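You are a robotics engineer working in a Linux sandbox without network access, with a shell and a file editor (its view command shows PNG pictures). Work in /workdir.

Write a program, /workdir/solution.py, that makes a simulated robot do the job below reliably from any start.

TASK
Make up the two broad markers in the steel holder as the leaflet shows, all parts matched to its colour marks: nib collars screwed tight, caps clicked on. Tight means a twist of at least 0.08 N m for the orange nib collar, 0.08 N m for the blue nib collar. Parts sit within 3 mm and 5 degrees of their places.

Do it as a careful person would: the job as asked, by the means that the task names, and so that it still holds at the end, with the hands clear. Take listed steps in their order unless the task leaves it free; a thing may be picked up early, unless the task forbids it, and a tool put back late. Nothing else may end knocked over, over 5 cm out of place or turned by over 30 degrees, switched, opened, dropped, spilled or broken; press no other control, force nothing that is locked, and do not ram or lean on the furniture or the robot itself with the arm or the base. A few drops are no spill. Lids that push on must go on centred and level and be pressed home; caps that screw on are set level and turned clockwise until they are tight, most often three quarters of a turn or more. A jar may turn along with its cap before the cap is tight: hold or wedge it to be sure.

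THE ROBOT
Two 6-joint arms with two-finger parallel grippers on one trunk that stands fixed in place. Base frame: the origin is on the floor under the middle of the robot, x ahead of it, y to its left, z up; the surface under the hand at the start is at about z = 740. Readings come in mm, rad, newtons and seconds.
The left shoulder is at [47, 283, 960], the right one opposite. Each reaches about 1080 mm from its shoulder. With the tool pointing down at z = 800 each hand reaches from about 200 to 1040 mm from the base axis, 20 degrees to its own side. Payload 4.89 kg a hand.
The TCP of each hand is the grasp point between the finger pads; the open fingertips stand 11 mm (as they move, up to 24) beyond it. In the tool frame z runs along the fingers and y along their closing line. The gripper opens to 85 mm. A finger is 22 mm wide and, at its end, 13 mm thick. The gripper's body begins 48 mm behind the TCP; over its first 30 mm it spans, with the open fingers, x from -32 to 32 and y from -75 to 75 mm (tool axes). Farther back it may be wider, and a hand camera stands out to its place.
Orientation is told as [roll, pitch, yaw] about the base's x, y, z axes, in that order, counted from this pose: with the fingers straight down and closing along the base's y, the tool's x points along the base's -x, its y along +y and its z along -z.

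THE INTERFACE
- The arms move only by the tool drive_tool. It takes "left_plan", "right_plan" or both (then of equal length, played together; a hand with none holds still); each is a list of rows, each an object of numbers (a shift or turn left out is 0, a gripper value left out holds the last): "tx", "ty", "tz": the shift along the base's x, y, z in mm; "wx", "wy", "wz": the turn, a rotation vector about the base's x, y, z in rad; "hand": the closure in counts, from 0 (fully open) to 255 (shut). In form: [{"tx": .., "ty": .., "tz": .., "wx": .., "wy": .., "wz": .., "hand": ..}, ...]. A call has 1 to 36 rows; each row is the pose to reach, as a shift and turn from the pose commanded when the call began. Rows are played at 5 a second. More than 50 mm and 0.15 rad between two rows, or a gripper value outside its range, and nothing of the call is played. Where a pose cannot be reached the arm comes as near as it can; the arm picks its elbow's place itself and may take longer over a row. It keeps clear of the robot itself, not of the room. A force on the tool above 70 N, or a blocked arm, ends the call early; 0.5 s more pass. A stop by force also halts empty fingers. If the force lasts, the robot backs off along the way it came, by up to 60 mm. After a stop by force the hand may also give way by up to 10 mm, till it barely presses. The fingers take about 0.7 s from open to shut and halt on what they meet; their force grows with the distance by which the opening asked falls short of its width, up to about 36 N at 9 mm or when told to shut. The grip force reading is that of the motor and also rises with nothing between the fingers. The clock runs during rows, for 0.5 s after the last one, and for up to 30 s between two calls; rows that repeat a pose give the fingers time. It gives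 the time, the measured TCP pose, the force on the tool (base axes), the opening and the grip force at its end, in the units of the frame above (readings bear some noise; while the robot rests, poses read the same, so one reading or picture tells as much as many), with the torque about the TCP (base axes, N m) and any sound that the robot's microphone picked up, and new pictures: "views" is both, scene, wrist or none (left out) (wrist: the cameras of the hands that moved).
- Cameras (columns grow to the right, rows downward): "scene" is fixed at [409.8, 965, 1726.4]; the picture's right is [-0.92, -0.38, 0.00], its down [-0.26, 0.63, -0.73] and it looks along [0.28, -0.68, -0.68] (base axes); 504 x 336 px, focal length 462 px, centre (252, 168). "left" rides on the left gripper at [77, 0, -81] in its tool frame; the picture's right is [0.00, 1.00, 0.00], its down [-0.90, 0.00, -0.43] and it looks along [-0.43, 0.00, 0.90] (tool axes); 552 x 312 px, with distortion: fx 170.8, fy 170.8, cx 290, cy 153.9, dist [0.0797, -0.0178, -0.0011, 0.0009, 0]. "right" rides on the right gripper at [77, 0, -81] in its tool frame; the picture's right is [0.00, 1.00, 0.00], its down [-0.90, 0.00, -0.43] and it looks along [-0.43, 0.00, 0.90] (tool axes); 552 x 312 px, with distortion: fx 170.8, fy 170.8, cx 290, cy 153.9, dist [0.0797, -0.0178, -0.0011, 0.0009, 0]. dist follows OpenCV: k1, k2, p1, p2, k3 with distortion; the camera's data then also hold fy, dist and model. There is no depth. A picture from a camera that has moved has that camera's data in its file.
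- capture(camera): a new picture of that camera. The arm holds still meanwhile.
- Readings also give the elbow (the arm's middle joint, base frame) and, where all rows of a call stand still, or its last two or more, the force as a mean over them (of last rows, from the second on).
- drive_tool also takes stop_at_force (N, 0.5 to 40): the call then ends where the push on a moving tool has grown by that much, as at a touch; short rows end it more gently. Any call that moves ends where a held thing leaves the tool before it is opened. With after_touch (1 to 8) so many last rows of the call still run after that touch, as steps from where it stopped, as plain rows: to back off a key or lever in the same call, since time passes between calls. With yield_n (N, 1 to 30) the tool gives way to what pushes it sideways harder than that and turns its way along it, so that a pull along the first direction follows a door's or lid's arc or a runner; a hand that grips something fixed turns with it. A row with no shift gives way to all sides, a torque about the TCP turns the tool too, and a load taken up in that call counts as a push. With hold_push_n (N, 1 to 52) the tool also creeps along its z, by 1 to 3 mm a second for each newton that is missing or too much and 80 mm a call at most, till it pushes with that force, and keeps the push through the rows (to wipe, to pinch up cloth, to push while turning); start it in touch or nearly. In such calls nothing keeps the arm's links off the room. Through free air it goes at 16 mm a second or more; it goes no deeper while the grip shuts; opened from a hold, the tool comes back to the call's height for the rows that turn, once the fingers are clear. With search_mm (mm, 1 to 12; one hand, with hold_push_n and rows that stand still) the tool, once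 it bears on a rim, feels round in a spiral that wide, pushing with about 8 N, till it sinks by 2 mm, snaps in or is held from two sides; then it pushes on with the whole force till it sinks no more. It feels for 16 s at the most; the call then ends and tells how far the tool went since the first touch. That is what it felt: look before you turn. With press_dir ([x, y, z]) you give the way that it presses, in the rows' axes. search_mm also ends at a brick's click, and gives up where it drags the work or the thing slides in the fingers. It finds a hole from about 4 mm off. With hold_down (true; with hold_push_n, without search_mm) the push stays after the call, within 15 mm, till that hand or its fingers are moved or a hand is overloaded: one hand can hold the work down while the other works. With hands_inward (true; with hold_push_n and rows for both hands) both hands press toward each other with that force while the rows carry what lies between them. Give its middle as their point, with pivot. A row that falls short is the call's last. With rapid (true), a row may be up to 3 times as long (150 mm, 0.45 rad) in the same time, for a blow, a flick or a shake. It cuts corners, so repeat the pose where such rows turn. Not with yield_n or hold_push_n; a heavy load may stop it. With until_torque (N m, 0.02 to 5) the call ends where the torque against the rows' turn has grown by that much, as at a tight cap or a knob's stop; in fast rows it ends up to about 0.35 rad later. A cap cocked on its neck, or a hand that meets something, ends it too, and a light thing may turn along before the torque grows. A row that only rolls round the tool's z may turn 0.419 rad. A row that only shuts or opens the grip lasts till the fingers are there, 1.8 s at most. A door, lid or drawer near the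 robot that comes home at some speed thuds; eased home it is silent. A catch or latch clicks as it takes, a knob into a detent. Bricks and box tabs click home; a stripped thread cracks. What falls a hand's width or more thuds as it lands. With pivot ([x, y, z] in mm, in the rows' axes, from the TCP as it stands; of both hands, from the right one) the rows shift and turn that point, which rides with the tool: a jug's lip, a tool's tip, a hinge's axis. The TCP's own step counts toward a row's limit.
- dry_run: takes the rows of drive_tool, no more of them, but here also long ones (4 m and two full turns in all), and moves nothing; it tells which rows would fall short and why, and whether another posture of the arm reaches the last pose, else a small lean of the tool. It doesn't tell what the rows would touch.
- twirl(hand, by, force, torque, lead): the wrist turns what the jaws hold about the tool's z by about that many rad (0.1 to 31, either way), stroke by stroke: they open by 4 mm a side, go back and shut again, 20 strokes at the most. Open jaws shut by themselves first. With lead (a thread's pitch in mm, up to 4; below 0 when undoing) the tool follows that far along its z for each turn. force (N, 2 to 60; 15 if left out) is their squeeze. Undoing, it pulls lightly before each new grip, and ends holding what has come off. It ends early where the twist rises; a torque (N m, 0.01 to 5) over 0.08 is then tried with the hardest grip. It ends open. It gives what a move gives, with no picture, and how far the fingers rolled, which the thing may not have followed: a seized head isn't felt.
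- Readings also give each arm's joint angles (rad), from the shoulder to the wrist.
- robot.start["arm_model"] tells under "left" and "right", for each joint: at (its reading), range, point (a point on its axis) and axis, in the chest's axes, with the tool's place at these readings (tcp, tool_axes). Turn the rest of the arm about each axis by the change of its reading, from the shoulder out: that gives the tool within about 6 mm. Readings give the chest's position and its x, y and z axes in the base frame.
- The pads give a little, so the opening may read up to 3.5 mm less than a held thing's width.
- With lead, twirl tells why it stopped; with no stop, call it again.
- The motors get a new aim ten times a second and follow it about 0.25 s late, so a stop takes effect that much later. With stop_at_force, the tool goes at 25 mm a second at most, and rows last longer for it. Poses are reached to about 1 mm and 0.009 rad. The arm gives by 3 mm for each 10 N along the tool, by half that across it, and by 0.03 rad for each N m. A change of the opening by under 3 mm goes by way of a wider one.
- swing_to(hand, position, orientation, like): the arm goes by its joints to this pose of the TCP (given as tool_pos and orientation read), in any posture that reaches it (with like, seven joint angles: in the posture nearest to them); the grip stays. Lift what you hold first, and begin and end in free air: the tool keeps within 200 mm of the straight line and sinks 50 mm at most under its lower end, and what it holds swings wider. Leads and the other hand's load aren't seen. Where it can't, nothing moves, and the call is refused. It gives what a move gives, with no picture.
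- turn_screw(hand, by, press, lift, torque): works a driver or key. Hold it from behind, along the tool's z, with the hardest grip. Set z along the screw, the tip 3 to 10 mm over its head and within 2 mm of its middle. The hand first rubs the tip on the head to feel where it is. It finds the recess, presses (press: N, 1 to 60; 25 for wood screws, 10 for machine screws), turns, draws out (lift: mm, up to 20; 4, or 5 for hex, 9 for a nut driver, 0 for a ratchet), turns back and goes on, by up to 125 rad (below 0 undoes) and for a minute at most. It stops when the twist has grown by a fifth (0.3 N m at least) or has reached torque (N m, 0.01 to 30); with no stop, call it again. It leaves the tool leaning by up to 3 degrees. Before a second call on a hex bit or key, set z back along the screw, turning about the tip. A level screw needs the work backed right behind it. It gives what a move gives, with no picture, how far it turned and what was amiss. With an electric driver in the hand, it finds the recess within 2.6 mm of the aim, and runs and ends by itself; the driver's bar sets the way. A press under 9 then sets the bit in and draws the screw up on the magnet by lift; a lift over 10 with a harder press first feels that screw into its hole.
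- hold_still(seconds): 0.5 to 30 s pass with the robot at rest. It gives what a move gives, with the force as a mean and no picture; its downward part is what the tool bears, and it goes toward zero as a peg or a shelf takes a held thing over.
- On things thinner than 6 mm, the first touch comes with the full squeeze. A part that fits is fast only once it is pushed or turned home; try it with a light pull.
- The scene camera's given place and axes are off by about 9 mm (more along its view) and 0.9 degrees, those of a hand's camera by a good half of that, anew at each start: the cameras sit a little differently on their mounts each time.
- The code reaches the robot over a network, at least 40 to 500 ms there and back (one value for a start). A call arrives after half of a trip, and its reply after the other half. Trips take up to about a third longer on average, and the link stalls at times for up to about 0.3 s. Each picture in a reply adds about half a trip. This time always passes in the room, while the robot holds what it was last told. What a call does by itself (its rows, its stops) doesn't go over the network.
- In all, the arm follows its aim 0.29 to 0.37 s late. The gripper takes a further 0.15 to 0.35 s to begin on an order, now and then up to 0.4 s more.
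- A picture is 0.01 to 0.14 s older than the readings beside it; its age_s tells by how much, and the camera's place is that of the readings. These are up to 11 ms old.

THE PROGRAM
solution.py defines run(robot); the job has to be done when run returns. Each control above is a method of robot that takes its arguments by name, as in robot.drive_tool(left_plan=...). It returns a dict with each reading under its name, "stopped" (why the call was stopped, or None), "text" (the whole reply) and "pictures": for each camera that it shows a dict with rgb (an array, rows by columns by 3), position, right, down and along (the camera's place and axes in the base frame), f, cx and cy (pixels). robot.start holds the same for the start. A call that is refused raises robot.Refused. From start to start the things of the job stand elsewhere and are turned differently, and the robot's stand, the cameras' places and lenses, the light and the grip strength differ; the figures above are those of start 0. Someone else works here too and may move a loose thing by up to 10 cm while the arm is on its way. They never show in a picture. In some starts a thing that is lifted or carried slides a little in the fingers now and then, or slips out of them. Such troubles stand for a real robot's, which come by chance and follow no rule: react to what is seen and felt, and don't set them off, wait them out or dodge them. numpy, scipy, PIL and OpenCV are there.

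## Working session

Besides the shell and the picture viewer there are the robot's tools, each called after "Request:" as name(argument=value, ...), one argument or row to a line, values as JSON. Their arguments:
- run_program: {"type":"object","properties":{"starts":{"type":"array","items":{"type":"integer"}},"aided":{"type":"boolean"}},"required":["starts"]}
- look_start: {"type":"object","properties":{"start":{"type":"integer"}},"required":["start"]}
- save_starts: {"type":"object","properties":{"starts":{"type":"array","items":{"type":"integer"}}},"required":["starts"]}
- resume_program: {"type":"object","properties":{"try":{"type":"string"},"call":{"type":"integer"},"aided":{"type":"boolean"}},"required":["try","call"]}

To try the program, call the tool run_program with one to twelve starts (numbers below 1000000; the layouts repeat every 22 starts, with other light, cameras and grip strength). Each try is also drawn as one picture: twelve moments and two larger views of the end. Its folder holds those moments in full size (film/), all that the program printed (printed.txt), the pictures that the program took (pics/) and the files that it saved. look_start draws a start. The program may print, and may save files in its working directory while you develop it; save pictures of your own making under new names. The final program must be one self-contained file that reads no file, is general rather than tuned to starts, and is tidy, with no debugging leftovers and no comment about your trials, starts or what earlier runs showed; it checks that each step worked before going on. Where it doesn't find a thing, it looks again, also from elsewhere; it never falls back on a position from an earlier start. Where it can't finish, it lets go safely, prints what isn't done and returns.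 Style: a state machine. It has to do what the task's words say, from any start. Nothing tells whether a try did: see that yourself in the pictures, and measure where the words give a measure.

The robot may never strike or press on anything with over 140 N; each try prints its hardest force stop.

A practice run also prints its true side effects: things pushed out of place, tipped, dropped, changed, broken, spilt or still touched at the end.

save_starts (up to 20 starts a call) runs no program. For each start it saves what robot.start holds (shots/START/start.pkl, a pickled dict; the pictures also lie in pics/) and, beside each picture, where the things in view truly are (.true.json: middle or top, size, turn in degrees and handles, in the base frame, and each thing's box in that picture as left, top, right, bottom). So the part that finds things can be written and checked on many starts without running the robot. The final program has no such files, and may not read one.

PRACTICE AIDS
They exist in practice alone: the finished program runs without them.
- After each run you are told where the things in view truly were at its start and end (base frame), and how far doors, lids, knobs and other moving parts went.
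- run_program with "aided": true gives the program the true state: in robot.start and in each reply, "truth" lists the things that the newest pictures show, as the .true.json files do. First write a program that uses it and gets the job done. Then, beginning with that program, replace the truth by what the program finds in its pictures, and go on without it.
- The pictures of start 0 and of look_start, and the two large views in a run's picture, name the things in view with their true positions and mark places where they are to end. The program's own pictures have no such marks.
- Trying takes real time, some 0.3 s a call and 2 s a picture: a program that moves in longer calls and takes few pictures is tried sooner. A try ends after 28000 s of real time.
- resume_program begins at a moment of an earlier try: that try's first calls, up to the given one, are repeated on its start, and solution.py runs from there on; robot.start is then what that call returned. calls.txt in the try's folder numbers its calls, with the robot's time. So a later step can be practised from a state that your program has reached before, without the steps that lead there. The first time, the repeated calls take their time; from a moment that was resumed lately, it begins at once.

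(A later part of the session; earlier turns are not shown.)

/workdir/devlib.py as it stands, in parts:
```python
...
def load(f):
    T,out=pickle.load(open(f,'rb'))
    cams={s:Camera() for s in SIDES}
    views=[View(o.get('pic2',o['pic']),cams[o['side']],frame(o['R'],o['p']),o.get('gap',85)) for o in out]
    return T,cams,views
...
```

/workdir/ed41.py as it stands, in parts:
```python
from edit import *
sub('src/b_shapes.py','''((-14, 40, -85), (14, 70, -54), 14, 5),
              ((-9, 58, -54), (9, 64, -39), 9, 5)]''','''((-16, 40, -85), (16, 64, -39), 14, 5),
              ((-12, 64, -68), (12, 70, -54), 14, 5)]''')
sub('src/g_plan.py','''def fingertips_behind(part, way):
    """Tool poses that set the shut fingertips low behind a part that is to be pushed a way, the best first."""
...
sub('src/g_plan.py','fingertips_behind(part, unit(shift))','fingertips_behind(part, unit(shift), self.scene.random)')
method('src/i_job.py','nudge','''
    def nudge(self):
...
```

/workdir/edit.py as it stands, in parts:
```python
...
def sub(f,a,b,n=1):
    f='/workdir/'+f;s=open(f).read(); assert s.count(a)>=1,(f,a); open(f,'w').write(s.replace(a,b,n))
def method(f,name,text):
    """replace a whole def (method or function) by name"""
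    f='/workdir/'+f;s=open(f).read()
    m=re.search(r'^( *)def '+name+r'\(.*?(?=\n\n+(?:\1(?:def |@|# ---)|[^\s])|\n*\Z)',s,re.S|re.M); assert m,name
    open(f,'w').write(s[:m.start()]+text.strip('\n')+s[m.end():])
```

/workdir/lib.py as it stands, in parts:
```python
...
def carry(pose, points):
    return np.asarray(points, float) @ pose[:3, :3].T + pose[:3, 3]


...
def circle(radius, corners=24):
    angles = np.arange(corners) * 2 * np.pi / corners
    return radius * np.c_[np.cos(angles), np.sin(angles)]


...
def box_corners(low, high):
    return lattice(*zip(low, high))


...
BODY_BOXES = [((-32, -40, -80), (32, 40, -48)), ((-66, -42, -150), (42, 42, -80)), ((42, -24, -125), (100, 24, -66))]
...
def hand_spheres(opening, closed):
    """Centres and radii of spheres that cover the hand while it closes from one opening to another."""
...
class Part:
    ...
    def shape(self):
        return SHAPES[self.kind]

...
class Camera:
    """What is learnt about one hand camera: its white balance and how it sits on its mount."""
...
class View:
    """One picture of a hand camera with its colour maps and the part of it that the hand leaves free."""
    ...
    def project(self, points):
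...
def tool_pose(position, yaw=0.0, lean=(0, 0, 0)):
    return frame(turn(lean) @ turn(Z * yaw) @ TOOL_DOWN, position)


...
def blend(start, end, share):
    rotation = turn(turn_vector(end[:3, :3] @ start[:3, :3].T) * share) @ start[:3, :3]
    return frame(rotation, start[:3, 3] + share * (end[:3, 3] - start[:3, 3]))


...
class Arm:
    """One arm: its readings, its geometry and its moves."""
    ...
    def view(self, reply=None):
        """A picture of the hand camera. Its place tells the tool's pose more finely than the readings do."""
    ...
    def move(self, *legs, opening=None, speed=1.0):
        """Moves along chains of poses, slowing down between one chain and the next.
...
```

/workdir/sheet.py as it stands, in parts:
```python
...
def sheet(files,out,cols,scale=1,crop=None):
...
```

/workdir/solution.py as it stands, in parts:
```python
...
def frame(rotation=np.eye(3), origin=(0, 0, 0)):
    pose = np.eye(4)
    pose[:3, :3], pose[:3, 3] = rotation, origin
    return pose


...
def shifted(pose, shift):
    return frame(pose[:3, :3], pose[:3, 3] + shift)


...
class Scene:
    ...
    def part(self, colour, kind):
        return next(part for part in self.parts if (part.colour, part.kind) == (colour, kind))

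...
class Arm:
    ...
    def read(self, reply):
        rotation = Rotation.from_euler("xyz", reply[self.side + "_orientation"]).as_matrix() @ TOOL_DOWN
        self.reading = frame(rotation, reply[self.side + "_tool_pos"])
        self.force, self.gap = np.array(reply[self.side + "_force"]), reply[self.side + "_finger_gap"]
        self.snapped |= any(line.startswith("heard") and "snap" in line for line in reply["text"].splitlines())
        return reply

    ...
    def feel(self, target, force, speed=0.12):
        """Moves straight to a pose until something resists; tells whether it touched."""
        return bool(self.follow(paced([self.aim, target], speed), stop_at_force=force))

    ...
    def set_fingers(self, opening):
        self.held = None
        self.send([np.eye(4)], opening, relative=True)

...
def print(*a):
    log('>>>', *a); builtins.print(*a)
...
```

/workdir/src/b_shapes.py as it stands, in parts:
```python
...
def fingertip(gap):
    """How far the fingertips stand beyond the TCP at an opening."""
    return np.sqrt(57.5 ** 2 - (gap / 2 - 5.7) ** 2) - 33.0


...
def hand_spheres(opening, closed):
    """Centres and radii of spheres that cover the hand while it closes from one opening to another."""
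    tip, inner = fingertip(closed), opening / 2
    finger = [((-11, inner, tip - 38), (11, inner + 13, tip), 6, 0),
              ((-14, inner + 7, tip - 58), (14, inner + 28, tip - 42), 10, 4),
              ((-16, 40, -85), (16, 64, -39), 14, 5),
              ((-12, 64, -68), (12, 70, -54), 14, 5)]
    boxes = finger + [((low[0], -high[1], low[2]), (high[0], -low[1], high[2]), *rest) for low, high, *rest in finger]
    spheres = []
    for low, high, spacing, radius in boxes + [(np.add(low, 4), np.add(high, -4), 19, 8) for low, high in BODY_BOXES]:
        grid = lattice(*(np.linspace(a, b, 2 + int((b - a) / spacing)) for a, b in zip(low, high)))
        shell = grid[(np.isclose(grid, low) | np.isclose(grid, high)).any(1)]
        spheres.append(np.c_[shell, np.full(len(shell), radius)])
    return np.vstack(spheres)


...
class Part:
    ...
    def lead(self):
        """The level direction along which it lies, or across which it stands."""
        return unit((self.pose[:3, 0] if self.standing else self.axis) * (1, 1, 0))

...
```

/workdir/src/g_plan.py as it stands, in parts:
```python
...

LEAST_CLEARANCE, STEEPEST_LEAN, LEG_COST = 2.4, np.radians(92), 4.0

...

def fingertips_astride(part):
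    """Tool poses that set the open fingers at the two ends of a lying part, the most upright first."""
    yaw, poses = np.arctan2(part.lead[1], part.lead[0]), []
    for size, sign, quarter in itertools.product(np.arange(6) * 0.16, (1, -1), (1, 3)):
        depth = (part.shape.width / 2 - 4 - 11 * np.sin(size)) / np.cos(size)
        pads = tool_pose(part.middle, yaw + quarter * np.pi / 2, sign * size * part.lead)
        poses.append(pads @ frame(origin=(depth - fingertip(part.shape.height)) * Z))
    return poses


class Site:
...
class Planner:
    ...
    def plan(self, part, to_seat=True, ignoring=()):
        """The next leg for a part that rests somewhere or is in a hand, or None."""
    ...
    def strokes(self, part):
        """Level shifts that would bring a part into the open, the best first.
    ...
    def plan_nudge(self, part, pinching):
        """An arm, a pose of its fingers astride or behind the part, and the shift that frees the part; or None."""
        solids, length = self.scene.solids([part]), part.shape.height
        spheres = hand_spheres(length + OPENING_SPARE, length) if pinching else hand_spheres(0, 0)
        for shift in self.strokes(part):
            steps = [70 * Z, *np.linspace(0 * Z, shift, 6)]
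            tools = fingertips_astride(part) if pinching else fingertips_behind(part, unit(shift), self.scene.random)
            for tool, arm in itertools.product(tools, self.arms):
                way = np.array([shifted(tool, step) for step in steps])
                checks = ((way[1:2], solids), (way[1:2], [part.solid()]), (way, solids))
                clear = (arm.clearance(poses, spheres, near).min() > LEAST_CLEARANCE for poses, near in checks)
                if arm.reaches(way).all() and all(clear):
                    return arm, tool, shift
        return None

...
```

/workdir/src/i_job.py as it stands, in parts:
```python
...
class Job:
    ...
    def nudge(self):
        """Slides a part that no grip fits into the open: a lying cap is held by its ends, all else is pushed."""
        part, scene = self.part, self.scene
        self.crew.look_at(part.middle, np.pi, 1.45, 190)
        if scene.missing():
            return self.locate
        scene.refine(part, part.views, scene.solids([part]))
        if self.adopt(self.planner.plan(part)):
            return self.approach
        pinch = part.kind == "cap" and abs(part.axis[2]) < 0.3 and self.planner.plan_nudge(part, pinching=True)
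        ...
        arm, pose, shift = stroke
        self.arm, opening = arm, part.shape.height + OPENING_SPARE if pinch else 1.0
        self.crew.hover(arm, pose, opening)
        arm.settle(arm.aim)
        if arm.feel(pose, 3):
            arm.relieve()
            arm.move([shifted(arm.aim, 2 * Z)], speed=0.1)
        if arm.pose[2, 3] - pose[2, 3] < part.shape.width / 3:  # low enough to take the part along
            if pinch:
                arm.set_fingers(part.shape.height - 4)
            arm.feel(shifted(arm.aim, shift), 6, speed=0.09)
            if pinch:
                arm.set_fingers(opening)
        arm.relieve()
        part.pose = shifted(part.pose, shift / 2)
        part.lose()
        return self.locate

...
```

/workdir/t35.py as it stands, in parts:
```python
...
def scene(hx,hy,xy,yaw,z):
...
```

```bash
cd /workdir && cp tmp/sol_033.py solution.py; awk '/INJECT drop 3/{f=1} f' runs/036_start163/log.txt | grep -v "presence\|best_fit\|aim-pose" | grep "NUDGE\|plan_nudge\|stop_a\|refine\|adopt\|belief\|>>>\|find_part" | grep -v "orange\|barrel\|cartridge\|collar" | cut -c1-190 | head -90
```

```text
    #320 drive r 4 {'stop_a': 8} [ 792.  -211.6  801.1] f [-0.8 -0.7 -0.1] gap 29.7  
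    #321 drive r 35 {'stop_a': 8} [ 690.3 -229.8  803.9] f [-0.7 -0.6  0.1] gap 29.1  
    #322 drive r 35 {'stop_a': 8} [765.6 -90.9 949.3] f [ 0.3 -1.2 -0.6] gap 29.1  
    #323 drive r 12 {'stop_a': 8} [791.8 -43.9 824.1] f [0.2 0.1 0.2] gap 29.1  
>>> transfer: injected drop
      .find_part blue cap views 2 (array([776.3, -44.7, 763.7]), array([0.2, 1. , 0. ]))
      = blue cap belief-truth [0.3 0.3 0.7] tilt 90/90 age 0
      .refine blue cap 0.86 [776.7 -44.6 763.7]
      = blue cap belief-truth [0.7 0.4 0.7] tilt 90/90 age 0
      .adopt none
      = blue cap belief-truth [0.7 0.4 0.7] tilt 90/90 age 0
[1086s cpu 102] NUDGE blue cap
      .refine blue cap 0.89 [776.8 -44.5 763.7]
      .adopt none
      .plan_nudge none
      .plan_nudge right tool [784.8 -82.6 780.3] z [-0.34, 0.0, -0.94] shift [ 0.6 70.   0. ]
    #340 drive r 8 {'stop_a': 3} [784.  -81.4 780.4] f [0.1 0.1 0. ] gap 0.2  
    #341 drive r 20 {'stop_a': 6} [785.  -62.8 781.9] f [-0.4  0.1  0.3] gap 0.2 stopped in row 7 (right hand): touch 
      .find_part blue cap views 2 (array([772.1, -28. , 763.7]), array([-0.,  1.,  0.]))
      = blue cap belief-truth [0.1 1.  0.7] tilt 90/89 age 0
      .refine blue cap 0.70 [772.2 -28.2 763.7]
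      = blue cap belief-truth [0.2 0.8 0.7] tilt 90/89 age 0
      .adopt none
      = blue cap belief-truth [0.2 0.8 0.7] tilt 90/89 age 0
[1177s cpu 139] NUDGE blue cap
      .refine blue cap 0.77 [772.  -27.8 763.7]
      .adopt none
      .plan_nudge none
      .plan_nudge right tool [790.9 -63.1 780.3] z [-0.34, 0.0, -0.94] shift [ 0.4 40.   0. ]
    #362 drive r 8 {'stop_a': 3} [791.2 -63.4 779.9] f [-0.6 -0.3  0.5] gap 0.2  
    #363 drive r 12 {'stop_a': 6} [790.9 -22.9 780.1] f [0.7 0.  0.5] gap 0.2  
      .find_part blue cap views 2 (array([773. ,   8.2, 763.7]), array([-0.,  1.,  0.]))
      = blue cap belief-truth [-0.   0.2  0.7] tilt 90/89 age 0
      .refine blue cap 0.69 [772.8   7.9 763.7]
      = blue cap belief-truth [-0.2 -0.1  0.7] tilt 90/89 age 0
      .adopt none
      = blue cap belief-truth [-0.2 -0.1  0.7] tilt 90/89 age 0
[1280s cpu 192] NUDGE blue cap
      .refine blue cap 0.70 [772.6   8.6 763.7]
      .adopt none
      .plan_nudge none
      .plan_nudge left tool [786.2  44.5 780.3] z [-0.34, 0.0, -0.94] shift [ -0.4 -40.    0. ]
    #383 drive l 8 {'stop_a': 3} [785.7  45.4 780.1] f [ 0.4  0.5 -0.1] gap 0.1  
    #384 drive l 12 {'stop_a': 6} [786.   25.4 781. ] f [ 0.1 -0.5 -0.1] gap 0.1 stopped in row 8 (left hand): touch 
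      .find_part blue cap views 2 (array([772.8,  -9.9, 763.7]), array([-0.,  1.,  0.]))
      = blue cap belief-truth [0.8 1.1 0.7] tilt 90/90 age 0
      .refine blue cap 0.72 [772.1  -9.7 763.7]
      = blue cap belief-truth [0.1 1.3 0.7] tilt 90/90 age 0
      .adopt none
      = blue cap belief-truth [0.1 1.3 0.7] tilt 90/90 age 0
[1378s cpu 269] NUDGE blue cap
      .refine blue cap 0.78 [772.1  -9.7 763.7]
      .adopt none
      .plan_nudge none
      .plan_nudge right tool [785.  -44.9 780.3] z [-0.34, 0.0, -0.94] shift [ 0.4 40.   0. ]
    #403 drive r 8 {'stop_a': 3} [784.2 -45.5 779.4] f [ 0.3  0.2 -1. ] gap 0.2  
    #404 drive r 12 {'stop_a': 6} [784.8 -20.2 781. ] f [ 0.4 -0.7  0.6] gap 0.2 stopped in row 10 (right hand): touch 
      .find_part blue cap views 2 (array([772.8,  12.4, 763.7]), array([0., 1., 0.]))
      = blue cap belief-truth [0.8 1.4 0.7] tilt 90/90 age 0
      .refine blue cap 0.68 [772.7  11.8 763.7]
      = blue cap belief-truth [0.7 0.8 0.7] tilt 90/90 age 0
      .adopt none
      = blue cap belief-truth [0.7 0.8 0.7] tilt 90/90 age 0
[1470s cpu 336] NUDGE blue cap
      .refine blue cap 0.68 [772.8  11.8 763.7]
      .adopt none
      .plan_nudge none
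      .plan_nudge left tool [786.4  47.  780.3] z [-0.34, 0.0, -0.94] shift [ -0.4 -40.    0. ]
    #421 drive l 8 {'stop_a': 3} [786.5  46.  780.2] f [-0.4  0.5  0.3] gap 0.1  
    #422 drive l 12 {'stop_a': 6} [784.9   9.8 781.4] f [ 0.3 -0.2  0.1] gap 0.1 stopped in row 12 (left hand): touch 
      .find_part blue cap views 2 (array([774.7, -22.6, 763.7]), array([0., 1., 0.]))
      = blue cap belief-truth [-0.3  0.4  0.7] tilt 90/89 age 0
      .refine blue cap 0.87 [775.4 -22.6 763.7]
      = blue cap belief-truth [0.4 0.4 0.7] tilt 90/89 age 0
      .adopt none
      = blue cap belief-truth [0.4 0.4 0.7] tilt 90/89 age 0
[1568s cpu 383] NUDGE blue cap
      .refine blue cap 0.87 [775.7 -22.4 763.7]
      .adopt none
      .plan_nudge none
      .plan_nudge right tool [792.2 -63.9 780.3] z [-0.24, 0.24, -0.94] shift [  1.2 130.    0. ]
    #438 drive r 8 {'stop_a': 3} [792.5 -64.2 780.4] f [0.9 0.3 0.5] gap 0.2  
    #439 drive r 35 {'stop_a': 6} [792.1 -21.3 780.5] f [ 1.  -3.3  1.6] gap 0.2 stopped in row 14 (right hand): touch 
      .find_part blue cap views 2 (array([774.3,  13.3, 763.7]), array([ 0.1, -1. ,  0. ]))
      = blue cap belief-truth [0.3 1.3 0.7] tilt 90/89 age 0
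      = blue cap belief-truth [0.3 1.3 0.7] tilt 90/89 age 0
      = blue cap belief-truth [0.3 1.3 0.7] tilt 90/89 age 0
      = blue cap belief-truth [0.3 1.3 0.7] tilt 90/89 age 0
>>> not done: blue cap
```

```bash
cd /workdir && awk '/INJECT drop 2/{f=1} f' runs/036_start167/log.txt | grep -v "best_fit\|aim-pose" | cut -c1-170 | head -16; echo ======; grep -n -B22 -A3 "stopped 10 mm" runs/036_start168/log.txt | grep -v "best_fit\|aim-pose\|presence" | cut -c1-230 | head -70
```

```text
   !!! INJECT drop 2 k 199 lift 49
>>> transfer: the left arm finds no free way
[824s cpu 82] RECOVER blue cap
      .adopt left cost 1.1 take[lean 56 az -101 yaw 51 z 773] leave[lean 45 az 0 yaw 0 z 788] rest [809. 309. 740.] ax [0. 0. 1.]
      = blue cap belief-truth [ 0.  -1.4 -0.2] tilt 97/90 age 0
   !!! INJECT drop 3 k 199 lift 180
    #260 drive l 12 {'stop_a': 8} [848.8 113.6 883.5] f [ 0.2 -0.6 -0.2] gap 30.1  
    #261 drive l 35 {'stop_a': 8} [831.9  39.  925.3] f [ 0.2  0.7 -1.5] gap 30.1  
    #262 drive l 22 {'stop_a': 8} [800.4   6.3 941. ] f [ 0.3 -0.2  0.2] gap 30.1  
    #263 drive l 1  [800.5   6.4 940.9] f [-0.3 -0.8  0.3] gap 44.0  
    #264 drive l 5  [801.    7.3 990.5] f [ 0.3 -0.1  0.7] gap 44.0 heard: thud 
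>>> transfer: injected drop
[854s cpu 85] RECOVER blue cap
    #265 drive l 1  [801.    7.3 990.4] f [0.7 0.1 0.2] gap 44.0  
[856s cpu 85] CHOOSE blue cap
[856s cpu 85] LOCATE blue cap
======
376-      .see_grip 0.36 middle [-3.3 -0.   6.7] pitch -27.8
377-      .update_grip 0.8 grip [-1.8 -0.3  5.1]
378-      .track_holder True [725.9 -24.4 784.6  -0.4]
379-      .track_barrel True [725.8 -64.2 756.7]
380-      = blue collar belief-truth [ 0.9 -0.5 -0.8] tilt 0/8 age 0
382-[531s cpu 62] LOWER blue collar
383-    #168 drive l 5 {'stop_a': 8} [723.4 -63.9 913.2] f [ 1.1  0.1 -0.7] gap 30.3  
384-    #169 drive l 6 {'stop_a': 4} [722.4 -64.4 891.9] f [ 0.2  0.5 -0.4] gap 30.3  
385-    #170 drive l 1  [722.4 -64.4 892. ] f [-0.5 -0.6  0. ] gap 30.3  
386-    #171 drive l 14 {'stop_a': 4} [723.  -63.6 877.9] f [-0.4 -0.1  0.9] gap 30.3 stopped in row 10 (left hand): touch 
387-    #172 drive l 5 {'hold_p': 10, 'search': 4} [722.7 -63.1 877.5] f [1.4 0.9 7.1] gap 30.3 the left went: [-0.3, 0.7, -0.1] 
388-    #173 drive l 3  [723.  -63.2 877.6] f [-0.3  0.   4.3] gap 30.3  
389-    #174 drive l 3  [722.6 -63.3 877.7] f [0.9 0.8 2.9] gap 30.3  
390-    #175 drive l 3  [722.7 -63.3 877.8] f [-0.2  0.2  0.8] gap 30.3  
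391-    #176 drive l 7 {'stop_a': 4} [722.8 -63.5 877.8] f [-0.1  0.2  0.7] gap 30.3 stopped in row 3 (left hand): touch 
392-    #177 drive l 5 {'hold_p': 8} [722.8 -63.3 877.5] f [ 0.9 -1.   6.6] gap 30.3  
393-    #178 drive l 3  [723.  -63.5 877.6] f [ 0.4 -0.9  4.6] gap 30.3  
394-    #179 drive l 3  [723.1 -63.5 877.7] f [0.3 0.8 3.4] gap 30.3  
395-    #180 drive l 3  [723.1 -63.6 877.7] f [0.1 0.3 0.2] gap 30.3  
396-      = blue collar belief-truth [ 0.5 -0.  -0.8] tilt 0/8 age 0
398:>>> lower: the blue collar stopped 10 mm too high
399-[571s cpu 63] RECOVER blue collar
400-      = blue collar belief-truth [ 0.5 -0.  -0.8] tilt 0/8 age 0
--
412-      .see_grip 0.38 middle [-3.2 -0.   6.6] pitch -26.9
413-      .update_grip 0.2 grip [-1.8 -0.4  5.1]
414-      .track_holder True [725.4 -24.6 784.6  -0.5]
415-      .track_barrel True [725.1 -64.6 756.7]
416-      = blue collar belief-truth [ 1.  -0.6 -0.6] tilt 0/8 age 0
418-[577s cpu 66] LOWER blue collar
419-    #184 drive l 5 {'stop_a': 8} [720.8 -63.1 913.4] f [ 0.4 -0.2  0.7] gap 30.3  
420-    #185 drive l 6 {'stop_a': 4} [721.2 -64.3 892. ] f [-0.4  0.3 -0.4] gap 30.3  
421-    #186 drive l 1  [722.  -63.9 892.3] f [ 0.5  0.2 -0.7] gap 30.3  
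422-    #187 drive l 14 {'stop_a': 4} [722.  -64.2 878. ] f [ 0.7 -0.2  1.8] gap 30.3 stopped in row 10 (left hand): touch 
423-    #188 drive l 5 {'hold_p': 10, 'search': 4} [722.1 -63.8 877.7] f [1.5 1.1 8. ] gap 30.3 the left went: [-0.3, 0.7, -0.1] 
424-    #189 drive l 3  [721.9 -64.  877.8] f [1.2 0.8 4.1] gap 30.3  
425-    #190 drive l 3  [722.1 -63.1 877.9] f [ 0.4 -1.2  2.4] gap 30.3  
426-    #191 drive l 3  [722.1 -64.  877.9] f [0.6 0.4 0.1] gap 30.3  
427-    #192 drive l 7 {'stop_a': 4} [722.6 -63.9 877.8] f [0.5 1.  1.1] gap 30.3 stopped in row 3 (left hand): touch 
428-    #193 drive l 5 {'hold_p': 8} [722.1 -64.  877.5] f [1.  0.4 6.3] gap 30.3  
429-    #194 drive l 3  [722.5 -64.2 877.6] f [0.5 0.5 5. ] gap 30.3  
430-    #195 drive l 3  [722.  -64.  877.8] f [ 0.7 -0.5  1.8] gap 30.3  
431-      = blue collar belief-truth [ 1.  -0.5 -0.7] tilt 0/7 age 0
433:>>> lower: the blue collar stopped 10 mm too high
434-[616s cpu 66] RECOVER blue collar
435-      .adopt left cost 0.8 take[lean 15 az -27 yaw -27 z 878] leave[lean 15 az 0 yaw 0 z 772] rest [758. 260. 741.] ax [0. 0. 1.]
436-      = blue collar belief-truth [ 1.  -0.5 -0.7] tilt 0/7 age 0
```

```bash
cd /workdir && awk '/INJECT drop 3/{f=1} f' runs/036_start163/log.txt | grep -A4 "NUDGE" | grep pic; ls runs/036_start163/pics | grep png | tail -26 | tr '\n' ' '; cat sheet.py; grep -n "def fixtures" -A16 src/e_scene.py
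```

```text
    #337 drive r 1 {'views': 'wrist'} [800.2 -51.1 851.9] f [ 0.2 -0.5  0. ] gap 44.3  pic 79
    #356 drive l 1 {'views': 'wrist'} [797.8 -22.3 851.4] f [-0.1  0.1  0.3] gap 44.3  pic 83
    #378 drive l 1 {'views': 'wrist'} [798.6  14.8 853.3] f [-0.3  0.5  0.5] gap 44.3  pic 87
    #398 drive l 1 {'views': 'wrist'} [797.3  -2.3 850.1] f [ 0.5  0.5 -0.4] gap 0.1  pic 91
    #415 drive r 1 {'views': 'wrist'} [796.8   5.  851. ] f [-0.5  0.2  0.5] gap 0.2  pic 95
    #433 drive r 1 {'views': 'wrist'} [800.  -28.7 851.7] f [-0.9  0.2 -0.6] gap 0.2  pic 99
379_right.png 381_right.png 383_right.png 386_right.png 396_right.png 399_right.png 403_left.png 406_left.png 419_right.png 422_right.png 426_left.png 430_left.png 440_left.png 444_right.png 448_left.png 451_left.png 462_right.png 465_right.png 467_right.png 469_right.png 481_left.png 484_right.png 486_right.png 488_right.png 500_right.png 502_right.png import cv2,numpy as np,sys
def sheet(files,out,cols,scale=1,crop=None):
    ims=[cv2.imread(f) for f in files]
    if crop: ims=[i[crop[1]:crop[3],crop[0]:crop[2]] for i in ims]
    ims=[cv2.resize(i,None,fx=scale,fy=scale,interpolation=cv2.INTER_CUBIC) for i in ims]
    h=max(i.shape[0] for i in ims);w=max(i.shape[1] for i in ims)
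    rows=(len(ims)+cols-1)//cols
    S=np.zeros((rows*h,cols*w,3),np.uint8)
    for k,i in enumerate(ims):
        S[k//cols*h:k//cols*h+i.shape[0],k%cols*w:k%cols*w+i.shape[1]]=i
    cv2.imwrite(out,S)
if __name__=='__main__':
    out=sys.argv[1];cols=int(sys.argv[2]);scale=float(sys.argv[3]);sheet(sys.argv[4:],out,cols,scale)
29:    def fixtures(self):
30-        boxes = [(0, (3000, 3000), TABLE_LEVEL), (40, (130, 230), BOARD_LEVEL), (0, (39, 82), BOARD_LEVEL + 9),
31-                 (0, (31, 74), 0), (BLOCK_X, (17, 60), BLOCK_LEVEL)]
32-        place, pose = self.holder.place, self.holder.pose
33-        return [Solid(carry(pose, (x, 0, 0)), place[3], half, place[2] + top) for x, half, top in boxes]
34-
35-    def solids(self, without=()):
36-        parts = [part.solid() for part in self.parts if part.pose is not None and part not in without]
37-        return self.fixtures() + parts + ([self.leaflet] if self.leaflet else [])
38-
39-    def level(self, points):
40-        """The height of what a thing at these places would rest on."""
41-        return np.max([np.where(solid.aside(points) < 0, solid.top, 0) for solid in self.fixtures()], 0)
42-
43-    def slots(self):
44-        return [self.holder.pose @ frame(origin=(BLOCK_X, y, SLOT_LEVEL)) for y in (SLOT_Y, -SLOT_Y)]
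45-
```

```bash
cd /workdir && P=runs/036_start163/pics; ls $P | grep png | sort -n | sed -n '78,101p' | tr '\n' ' '; F=$(ls $P | grep png | sort -n); pick(){ echo $P/$(echo "$F" | sed -n "$1p"); }; python3 - <<E
from sheet import sheet
sheet("$(pick 79) $(pick 83) $(pick 87) $(pick 95)".split(),'tmp/s163.png',2,1.7,(60,0,500,240))
E
```

```text
383_right.png 386_right.png 396_right.png 399_right.png 403_left.png 406_left.png 419_right.png 422_right.png 426_left.png 430_left.png 440_left.png 444_right.png 448_left.png 451_left.png 462_right.png 465_right.png 467_right.png 469_right.png 481_left.png 484_right.png 486_right.png 488_right.png 500_right.png 502_right.png 
```

View /workdir/tmp/s163.png

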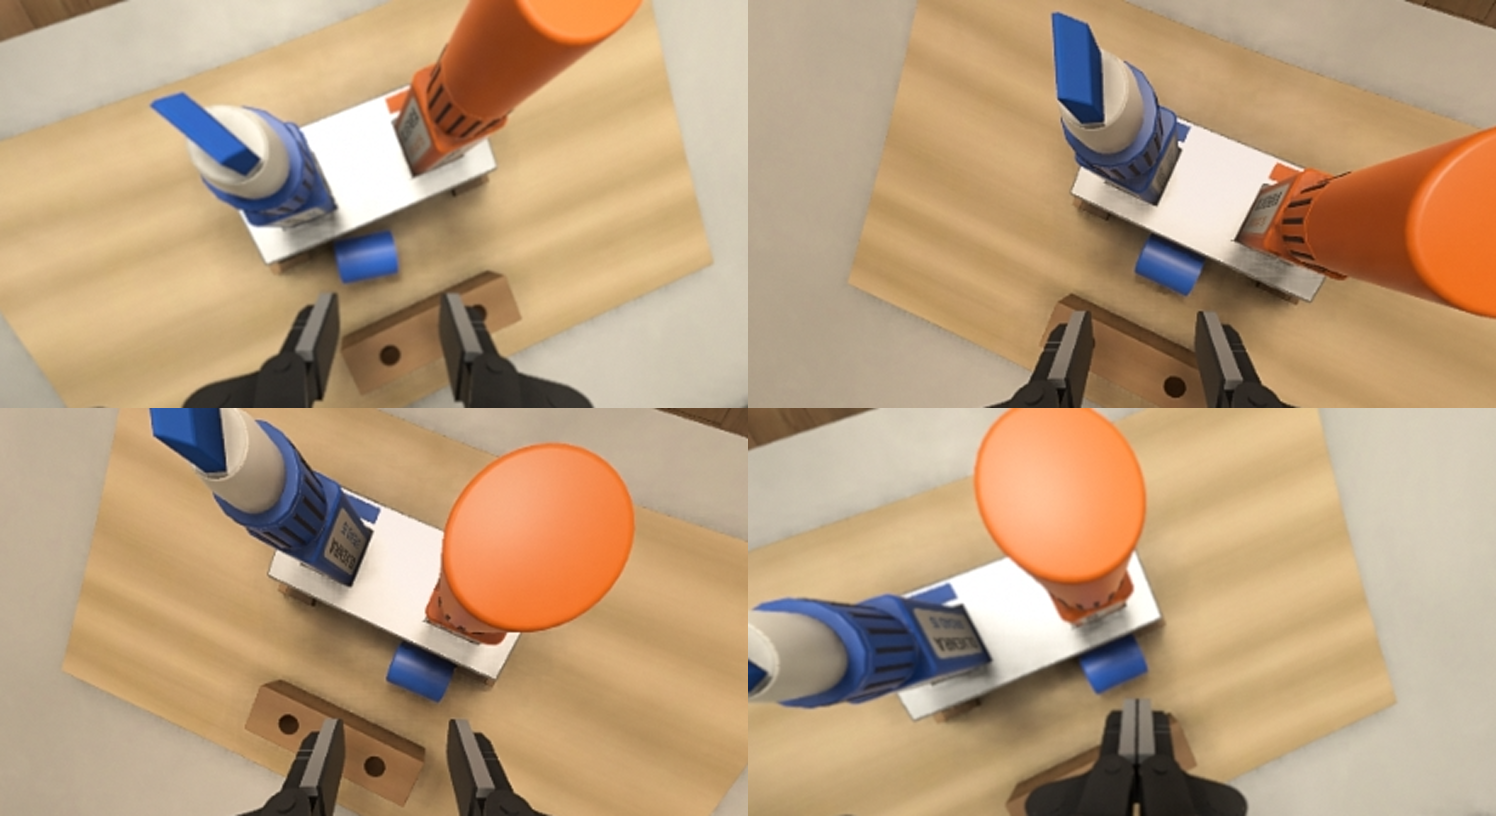

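```bash
cd /workdir && cat lib.py > solution.py && cat >> solution.py <<'E'


def run(robot):
    import pickle
    left, right = Arm(robot, "left"), Arm(robot, "right")
    left.view(robot.start); right.view(robot.start)
    out = []
    left.move([tool_pose((640, 170, 1010))], opening=1.0)
    right.move([tool_pose((640, -150, 1050), np.pi / 2)])
    right.move([tool_pose((640, -10, 1040), np.pi / 2, 1.0 * X)])
    for yaw, opening in ((0, 1.0), (-np.pi / 4, 1.0), (-np.pi / 2, 1.0), (np.pi / 2, 1.0), (np.pi / 2, 44), (0, 44)):
        left.move([blend(left.aim, tool_pose((640, 170, 1010), 0), 1)], [tool_pose((640, 170, 1010), yaw)], opening=opening)
        left.view()
        reply = robot.capture(camera="right")
        out.append((left.pose, left.gap, reply["pictures"]["right"], right.pose))
    pickle.dump(out, open("hand.pkl", "wb"))
E
```

```text
(no output)
```

Request:
run_program(
  starts=[0],
  aided=true,
)

```text
start 0: the program ran to its end; ended at 48 s after 22 calls; force stops 0; side effects: none; picture: runs/037_start0/film.png
truly, at the start (base frame, mm): orange marker barrel middle [719.0, -227.0, 756.0], turned 170.0 degrees; orange ink cartridge middle [841.0, 43.0, 798.0], turned -90.0 degrees; blue marker barrel middle [781.0, -117.0, 793.0], turned -15.0 degrees; blue ink cartridge middle [841.0, 107.0, 798.0], turned -90.0 degrees; orange nib collar middle [664.0, 360.0, 767.0], turned 64.0 degrees; orange broad marker cap middle [795.0, 115.0, 766.0], turned 117.0 degrees; blue nib collar middle [918.0, -33.0, 767.0], turned -174.0 degrees; blue broad marker cap middle [612.0, 207.0, 758.0], turned 75.0 degrees; steel marker holder middle [726.0, 75.0, 766.0], turned -90.0 degrees
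truly, at the end (base frame, mm): orange marker barrel middle [719.0, -227.0, 756.0], turned 170.0 degrees; orange ink cartridge middle [841.0, 43.0, 798.0], turned -90.0 degrees; blue marker barrel middle [781.0, -117.0, 793.0], turned -15.0 degrees; blue ink cartridge middle [841.0, 107.0, 798.0], turned -90.0 degrees; orange nib collar middle [664.0, 360.0, 767.0], turned 64.0 degrees; orange broad marker cap middle [795.0, 115.0, 766.0], turned 117.0 degrees; blue nib collar middle [918.0, -33.0, 767.0], turned -174.0 degrees; blue broad marker cap middle [612.0, 207.0, 758.0], turned 75.0 degrees; steel marker holder middle [726.0, 75.0, 766.0], turned -90.0 degrees; marker project board middle [766.0, 75.0, 757.0], turned -90.0 degrees
```

```bash
cd /workdir && cp tmp/sol_033.py solution.py; cat > t41.py <<'E'
import pickle,cv2,numpy as np
from lib import *
out=pickle.load(open('runs/037_start0/hand.pkl','rb'));ims=[]
for tool,gap,p,rt in out:
    v=View(p,Camera(),rt,85)
    S=3
    im=cv2.resize((255*(p['rgb'][...,::-1]/255.)**0.6).astype(np.uint8),None,fx=S,fy=S,interpolation=cv2.INTER_CUBIC)
    for low,high in BODY_BOXES:
        c=box_corners(np.add(low,-4),np.add(high,4));px=(v.project(carry(tool,c))*S+(S-1)/2).astype(int)
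        for i in range(8):
            for j in range(i):
                if bin(i^j).count('1')==1: cv2.line(im,tuple(px[i].tolist()),tuple(px[j].tolist()),(0,0,255),1,cv2.LINE_AA)
    ims.append(im[0:640,560:1160])
cv2.imwrite('tmp/hand.png',np.vstack([np.hstack(ims[:3]),np.hstack(ims[3:])]))
E
python3 t41.py
```

```text
(no output)
```

View /workdir/tmp/hand.png

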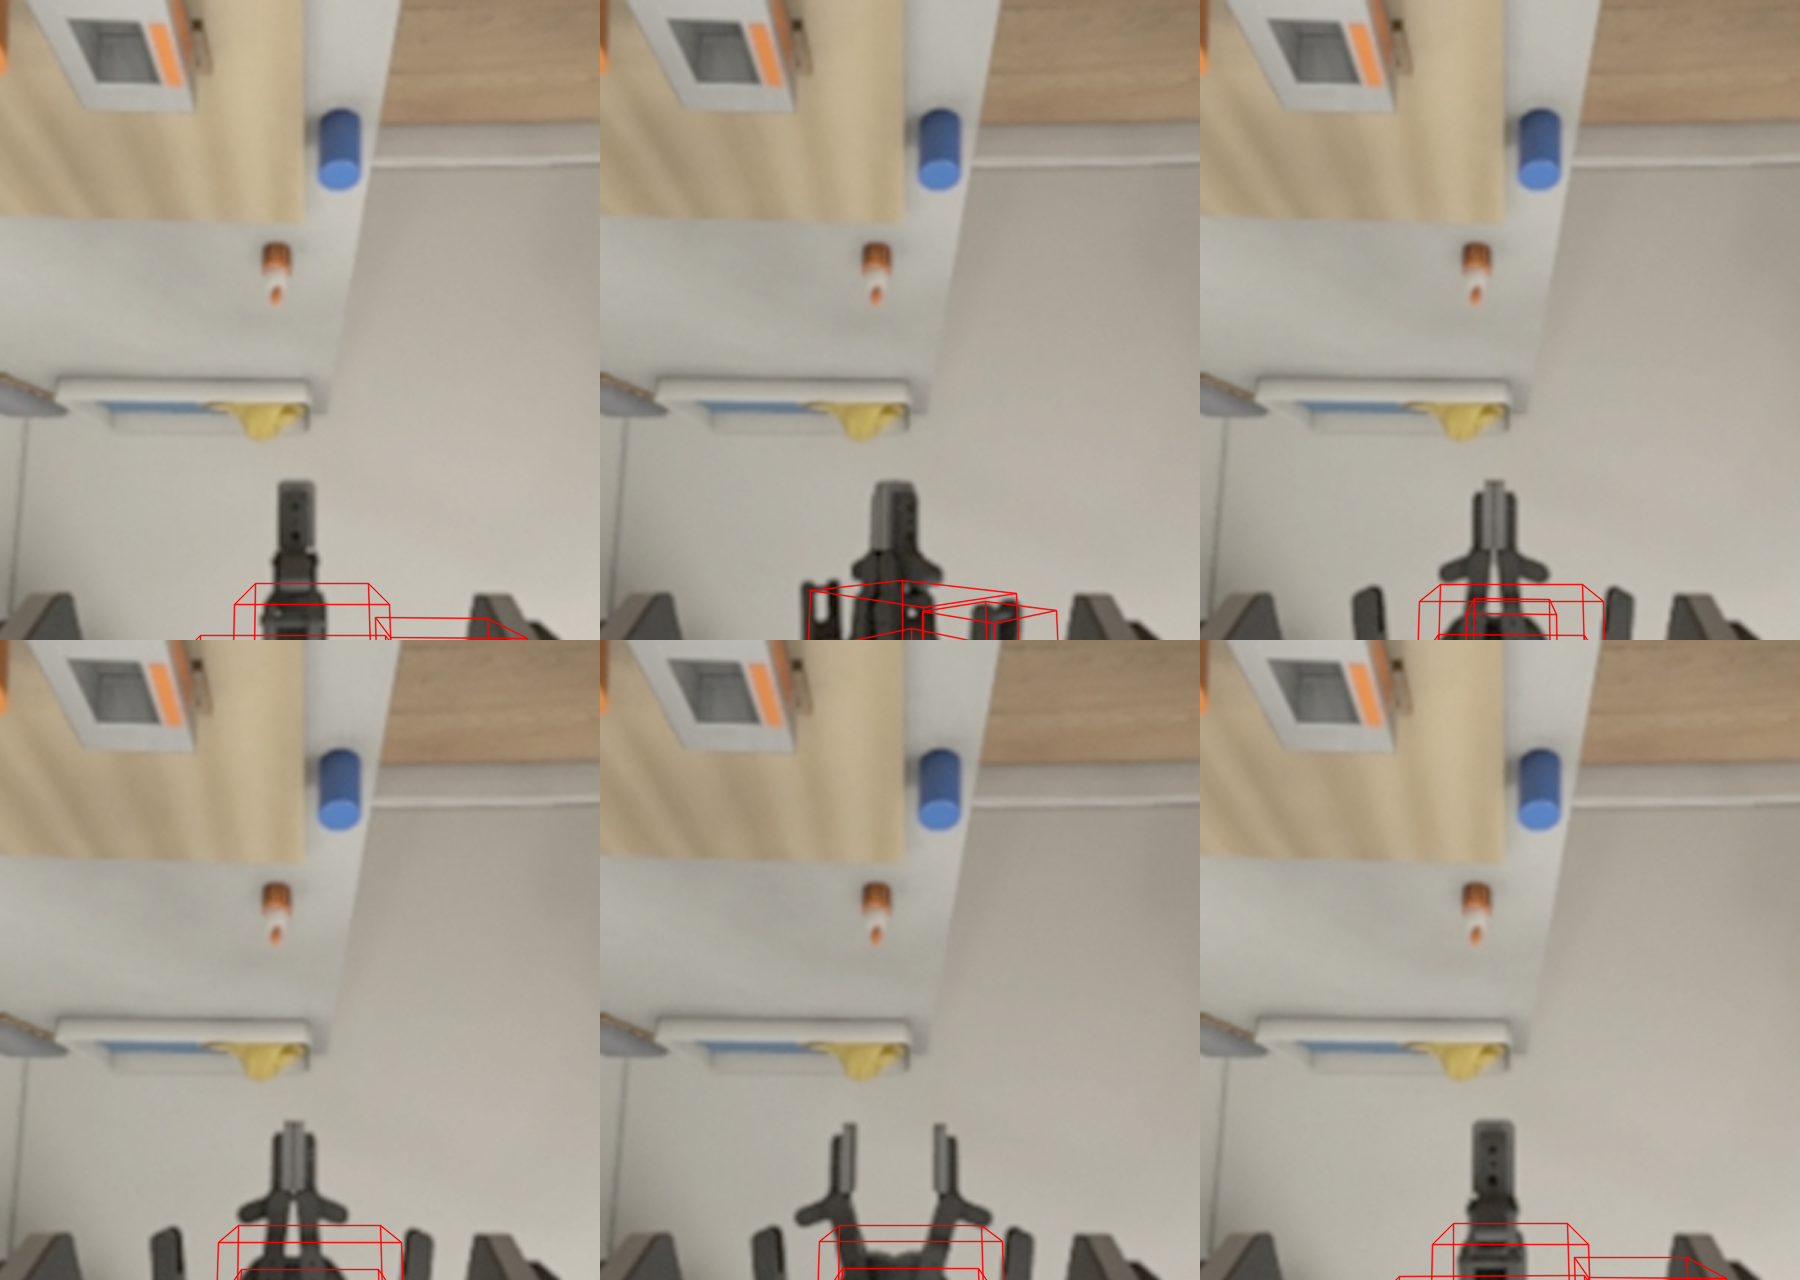

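```bash
cd /workdir && sed -i 's/im\[0:640,560:1160\]/im[::-1,::-1][0:480,480:1120]/' t41.py && python3 t41.py
```

```text
(no output)
```

View /workdir/tmp/hand.png

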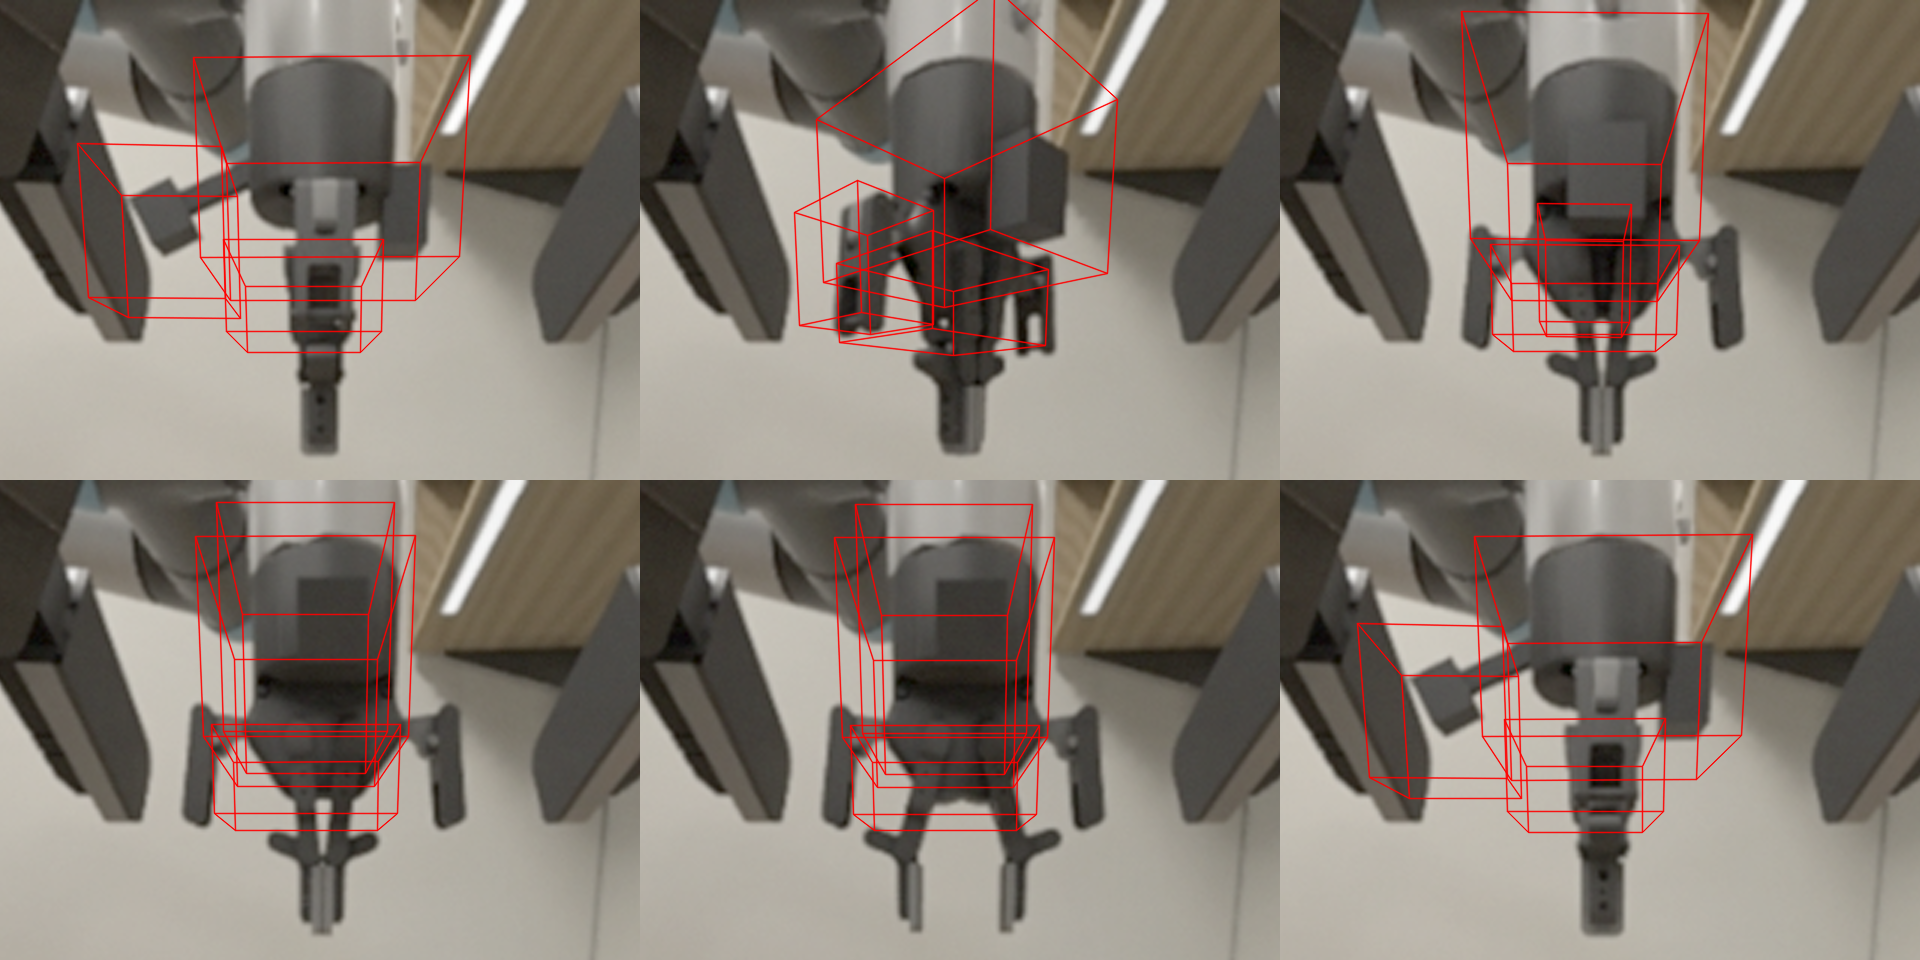

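```bash
cd /workdir && cat > t42.py <<'E'
import pickle,cv2,numpy as np
from lib import *
out=pickle.load(open('runs/037_start0/hand.pkl','rb'));ims=[]
for k in (3,4,0):
    tool,gap,p,rt=out[k]
    v=View(p,Camera(),rt,85)
    S=5
    im=cv2.resize((255*(p['rgb'][...,::-1]/255.)**0.6).astype(np.uint8),None,fx=S,fy=S,interpolation=cv2.INTER_CUBIC)
    sp=hand_spheres(gap,gap);sp=sp[sp[:,3]<8]
    m=np.zeros(im.shape[:2],np.uint8)
    for c in sp:
        w=carry(tool,c[None,:3]);px=(v.project(w)[0]*S+(S-1)/2);r=np.linalg.norm(v.project(w+Z*max(c[3],.5))[0]-v.project(w)[0])*S
        cv2.circle(m,tuple(px.astype(int).tolist()),int(round(r)),255,-1)
    im[m>0]=0.6*im[m>0]+(0,0,100)
    ims.append(im[::-1,::-1][280:800,1060:1620])
cv2.imwrite('tmp/hand.png',np.hstack(ims))
E
python3 t42.py
```

```text
(no output)
```

View /workdir/tmp/hand.png

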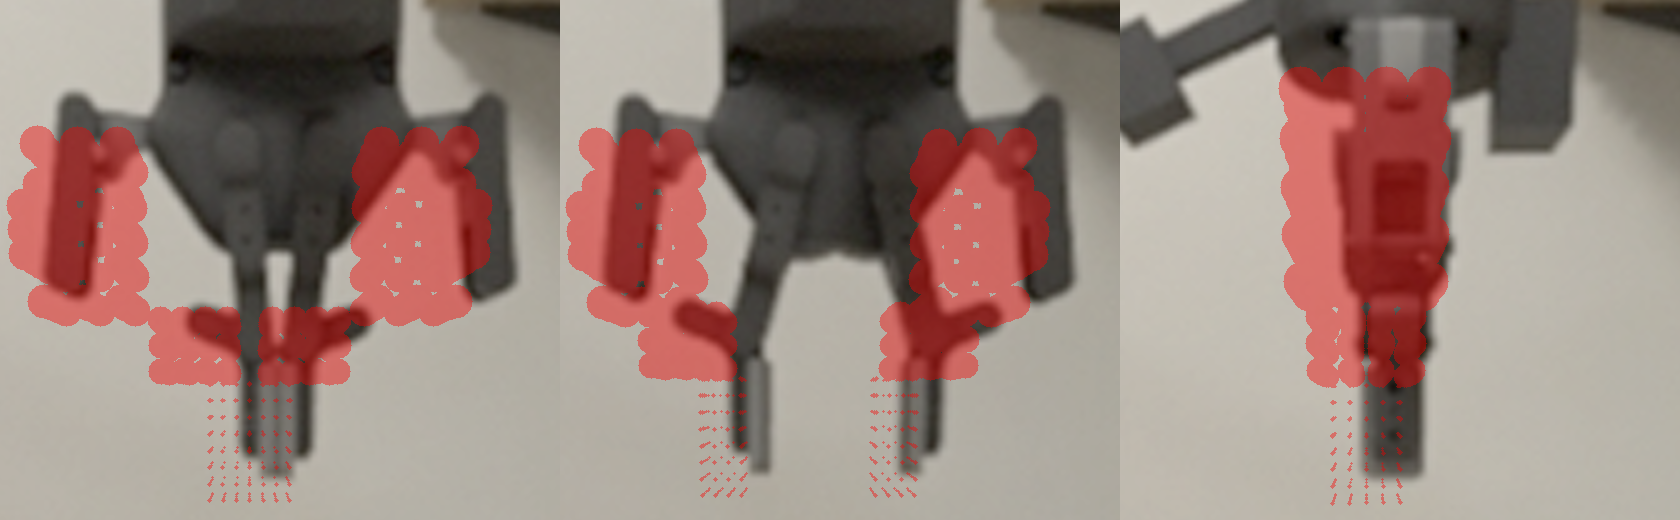

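```bash
cd /workdir && cat > ed42.py <<'E'
from edit import *
sub('src/b_shapes.py','((-12, 64, -68), (12, 70, -54), 14, 5)]','((-12, 70, -88), (12, 70, -54), 14, 5)]')
sub('src/g_plan.py','LEAST_CLEARANCE, STEEPEST_LEAN, LEG_COST = 2.4, np.radians(92), 4.0','LEAST_CLEARANCE, STEEPEST_LEAN, LEG_COST, PINCH_LIFT = 2.4, np.radians(92), 4.0, 16.0')
method('src/g_plan.py','fingertips_astride','''
def fingertips_astride(part):
    """Tool poses that set the open fingers at the two ends of a lying part, the deepest and most upright first."""
    yaw, poses = np.arctan2(part.lead[1], part.lead[0]), []
    for over_floor, size, sign, quarter in itertools.product((4, 12), np.arange(9) * 0.1, (1, -1), (1, 3)):
        depth = (part.shape.width / 2 - over_floor - 11 * np.sin(size)) / np.cos(size)
        pads = tool_pose(part.middle, yaw + quarter * np.pi / 2, sign * size * part.lead)
        poses.append(pads @ frame(origin=(depth - fingertip(part.shape.height)) * Z))
    return poses
''')
sub('src/g_plan.py','''        for shift in self.strokes(part):
            steps = [70 * Z, *np.linspace(0 * Z, shift, 6)]
''','''        for shift in self.strokes(part):
            steps = [70 * Z, 0 * Z, *np.linspace(0 * Z, shift, 6) + PINCH_LIFT * pinching * Z, shift]
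''')
sub('src/i_job.py','''        """Slides a part that no grip fits into the open: a lying cap is held by its ends, all else is pushed."""''','''        """Brings a part that no grip fits into the open: a lying cap is lifted by its ends, all else is pushed."""''')
sub('src/i_job.py','''                arm.set_fingers(part.shape.height - 4)
''','''                arm.set_fingers(part.shape.height - 6)
                arm.feel(shifted(arm.aim, PINCH_LIFT * Z), 6)
''')
sub('src/i_job.py','''            if pinch:
                arm.set_fingers(opening)
''','''            if pinch:
                arm.feel(shifted(arm.aim, -PINCH_LIFT * Z), 3)
                arm.set_fingers(opening)
''')
E
python3 ed42.py && ./build.sh final && cp tmp/sol_033.py solution.py && cat > t43.py <<'E'
exec(open('t35.py').read())
import time
hx,hy=int(a[0]),int(a[1])
for x,yaw in ((46.5,90),(55,90),(55,45),(55,0),(66,90),(66,45),(66,0),(82,90),(76,45),(78,0)):
  for y in (0,35):
    job,s,p=scene(hx,hy,(x,y),np.radians(yaw),763.1);p.failures=1
    t0=time.time()
    if job.planner.plan(p): res='grip'
    else:
        r=job.planner.plan_nudge(p,True);res='pinch'
        if not r: r=job.planner.plan_nudge(p,False);res='push'
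        res='NONE' if not r else '%s %s z %s tipz %.0f shift %s'%(res,r[0].side,r[1][:3,2].round(2).tolist(),carry(r[1],Z*fingertip(0))[2],r[2].round())
    print(hx,hy,'x',x,'y',y,'yaw',yaw,res,'%.0fs'%(time.time()-t0),flush=True)
E
(python3 t43.py 726 25 > tmp/a.txt & python3 t43.py 776 25 > tmp/b.txt; wait); cat tmp/a.txt tmp/b.txt
```

```text
Still running in the background as job /tmp/bash_jobs.1000/0b16aba4533c (pid 4393).
```

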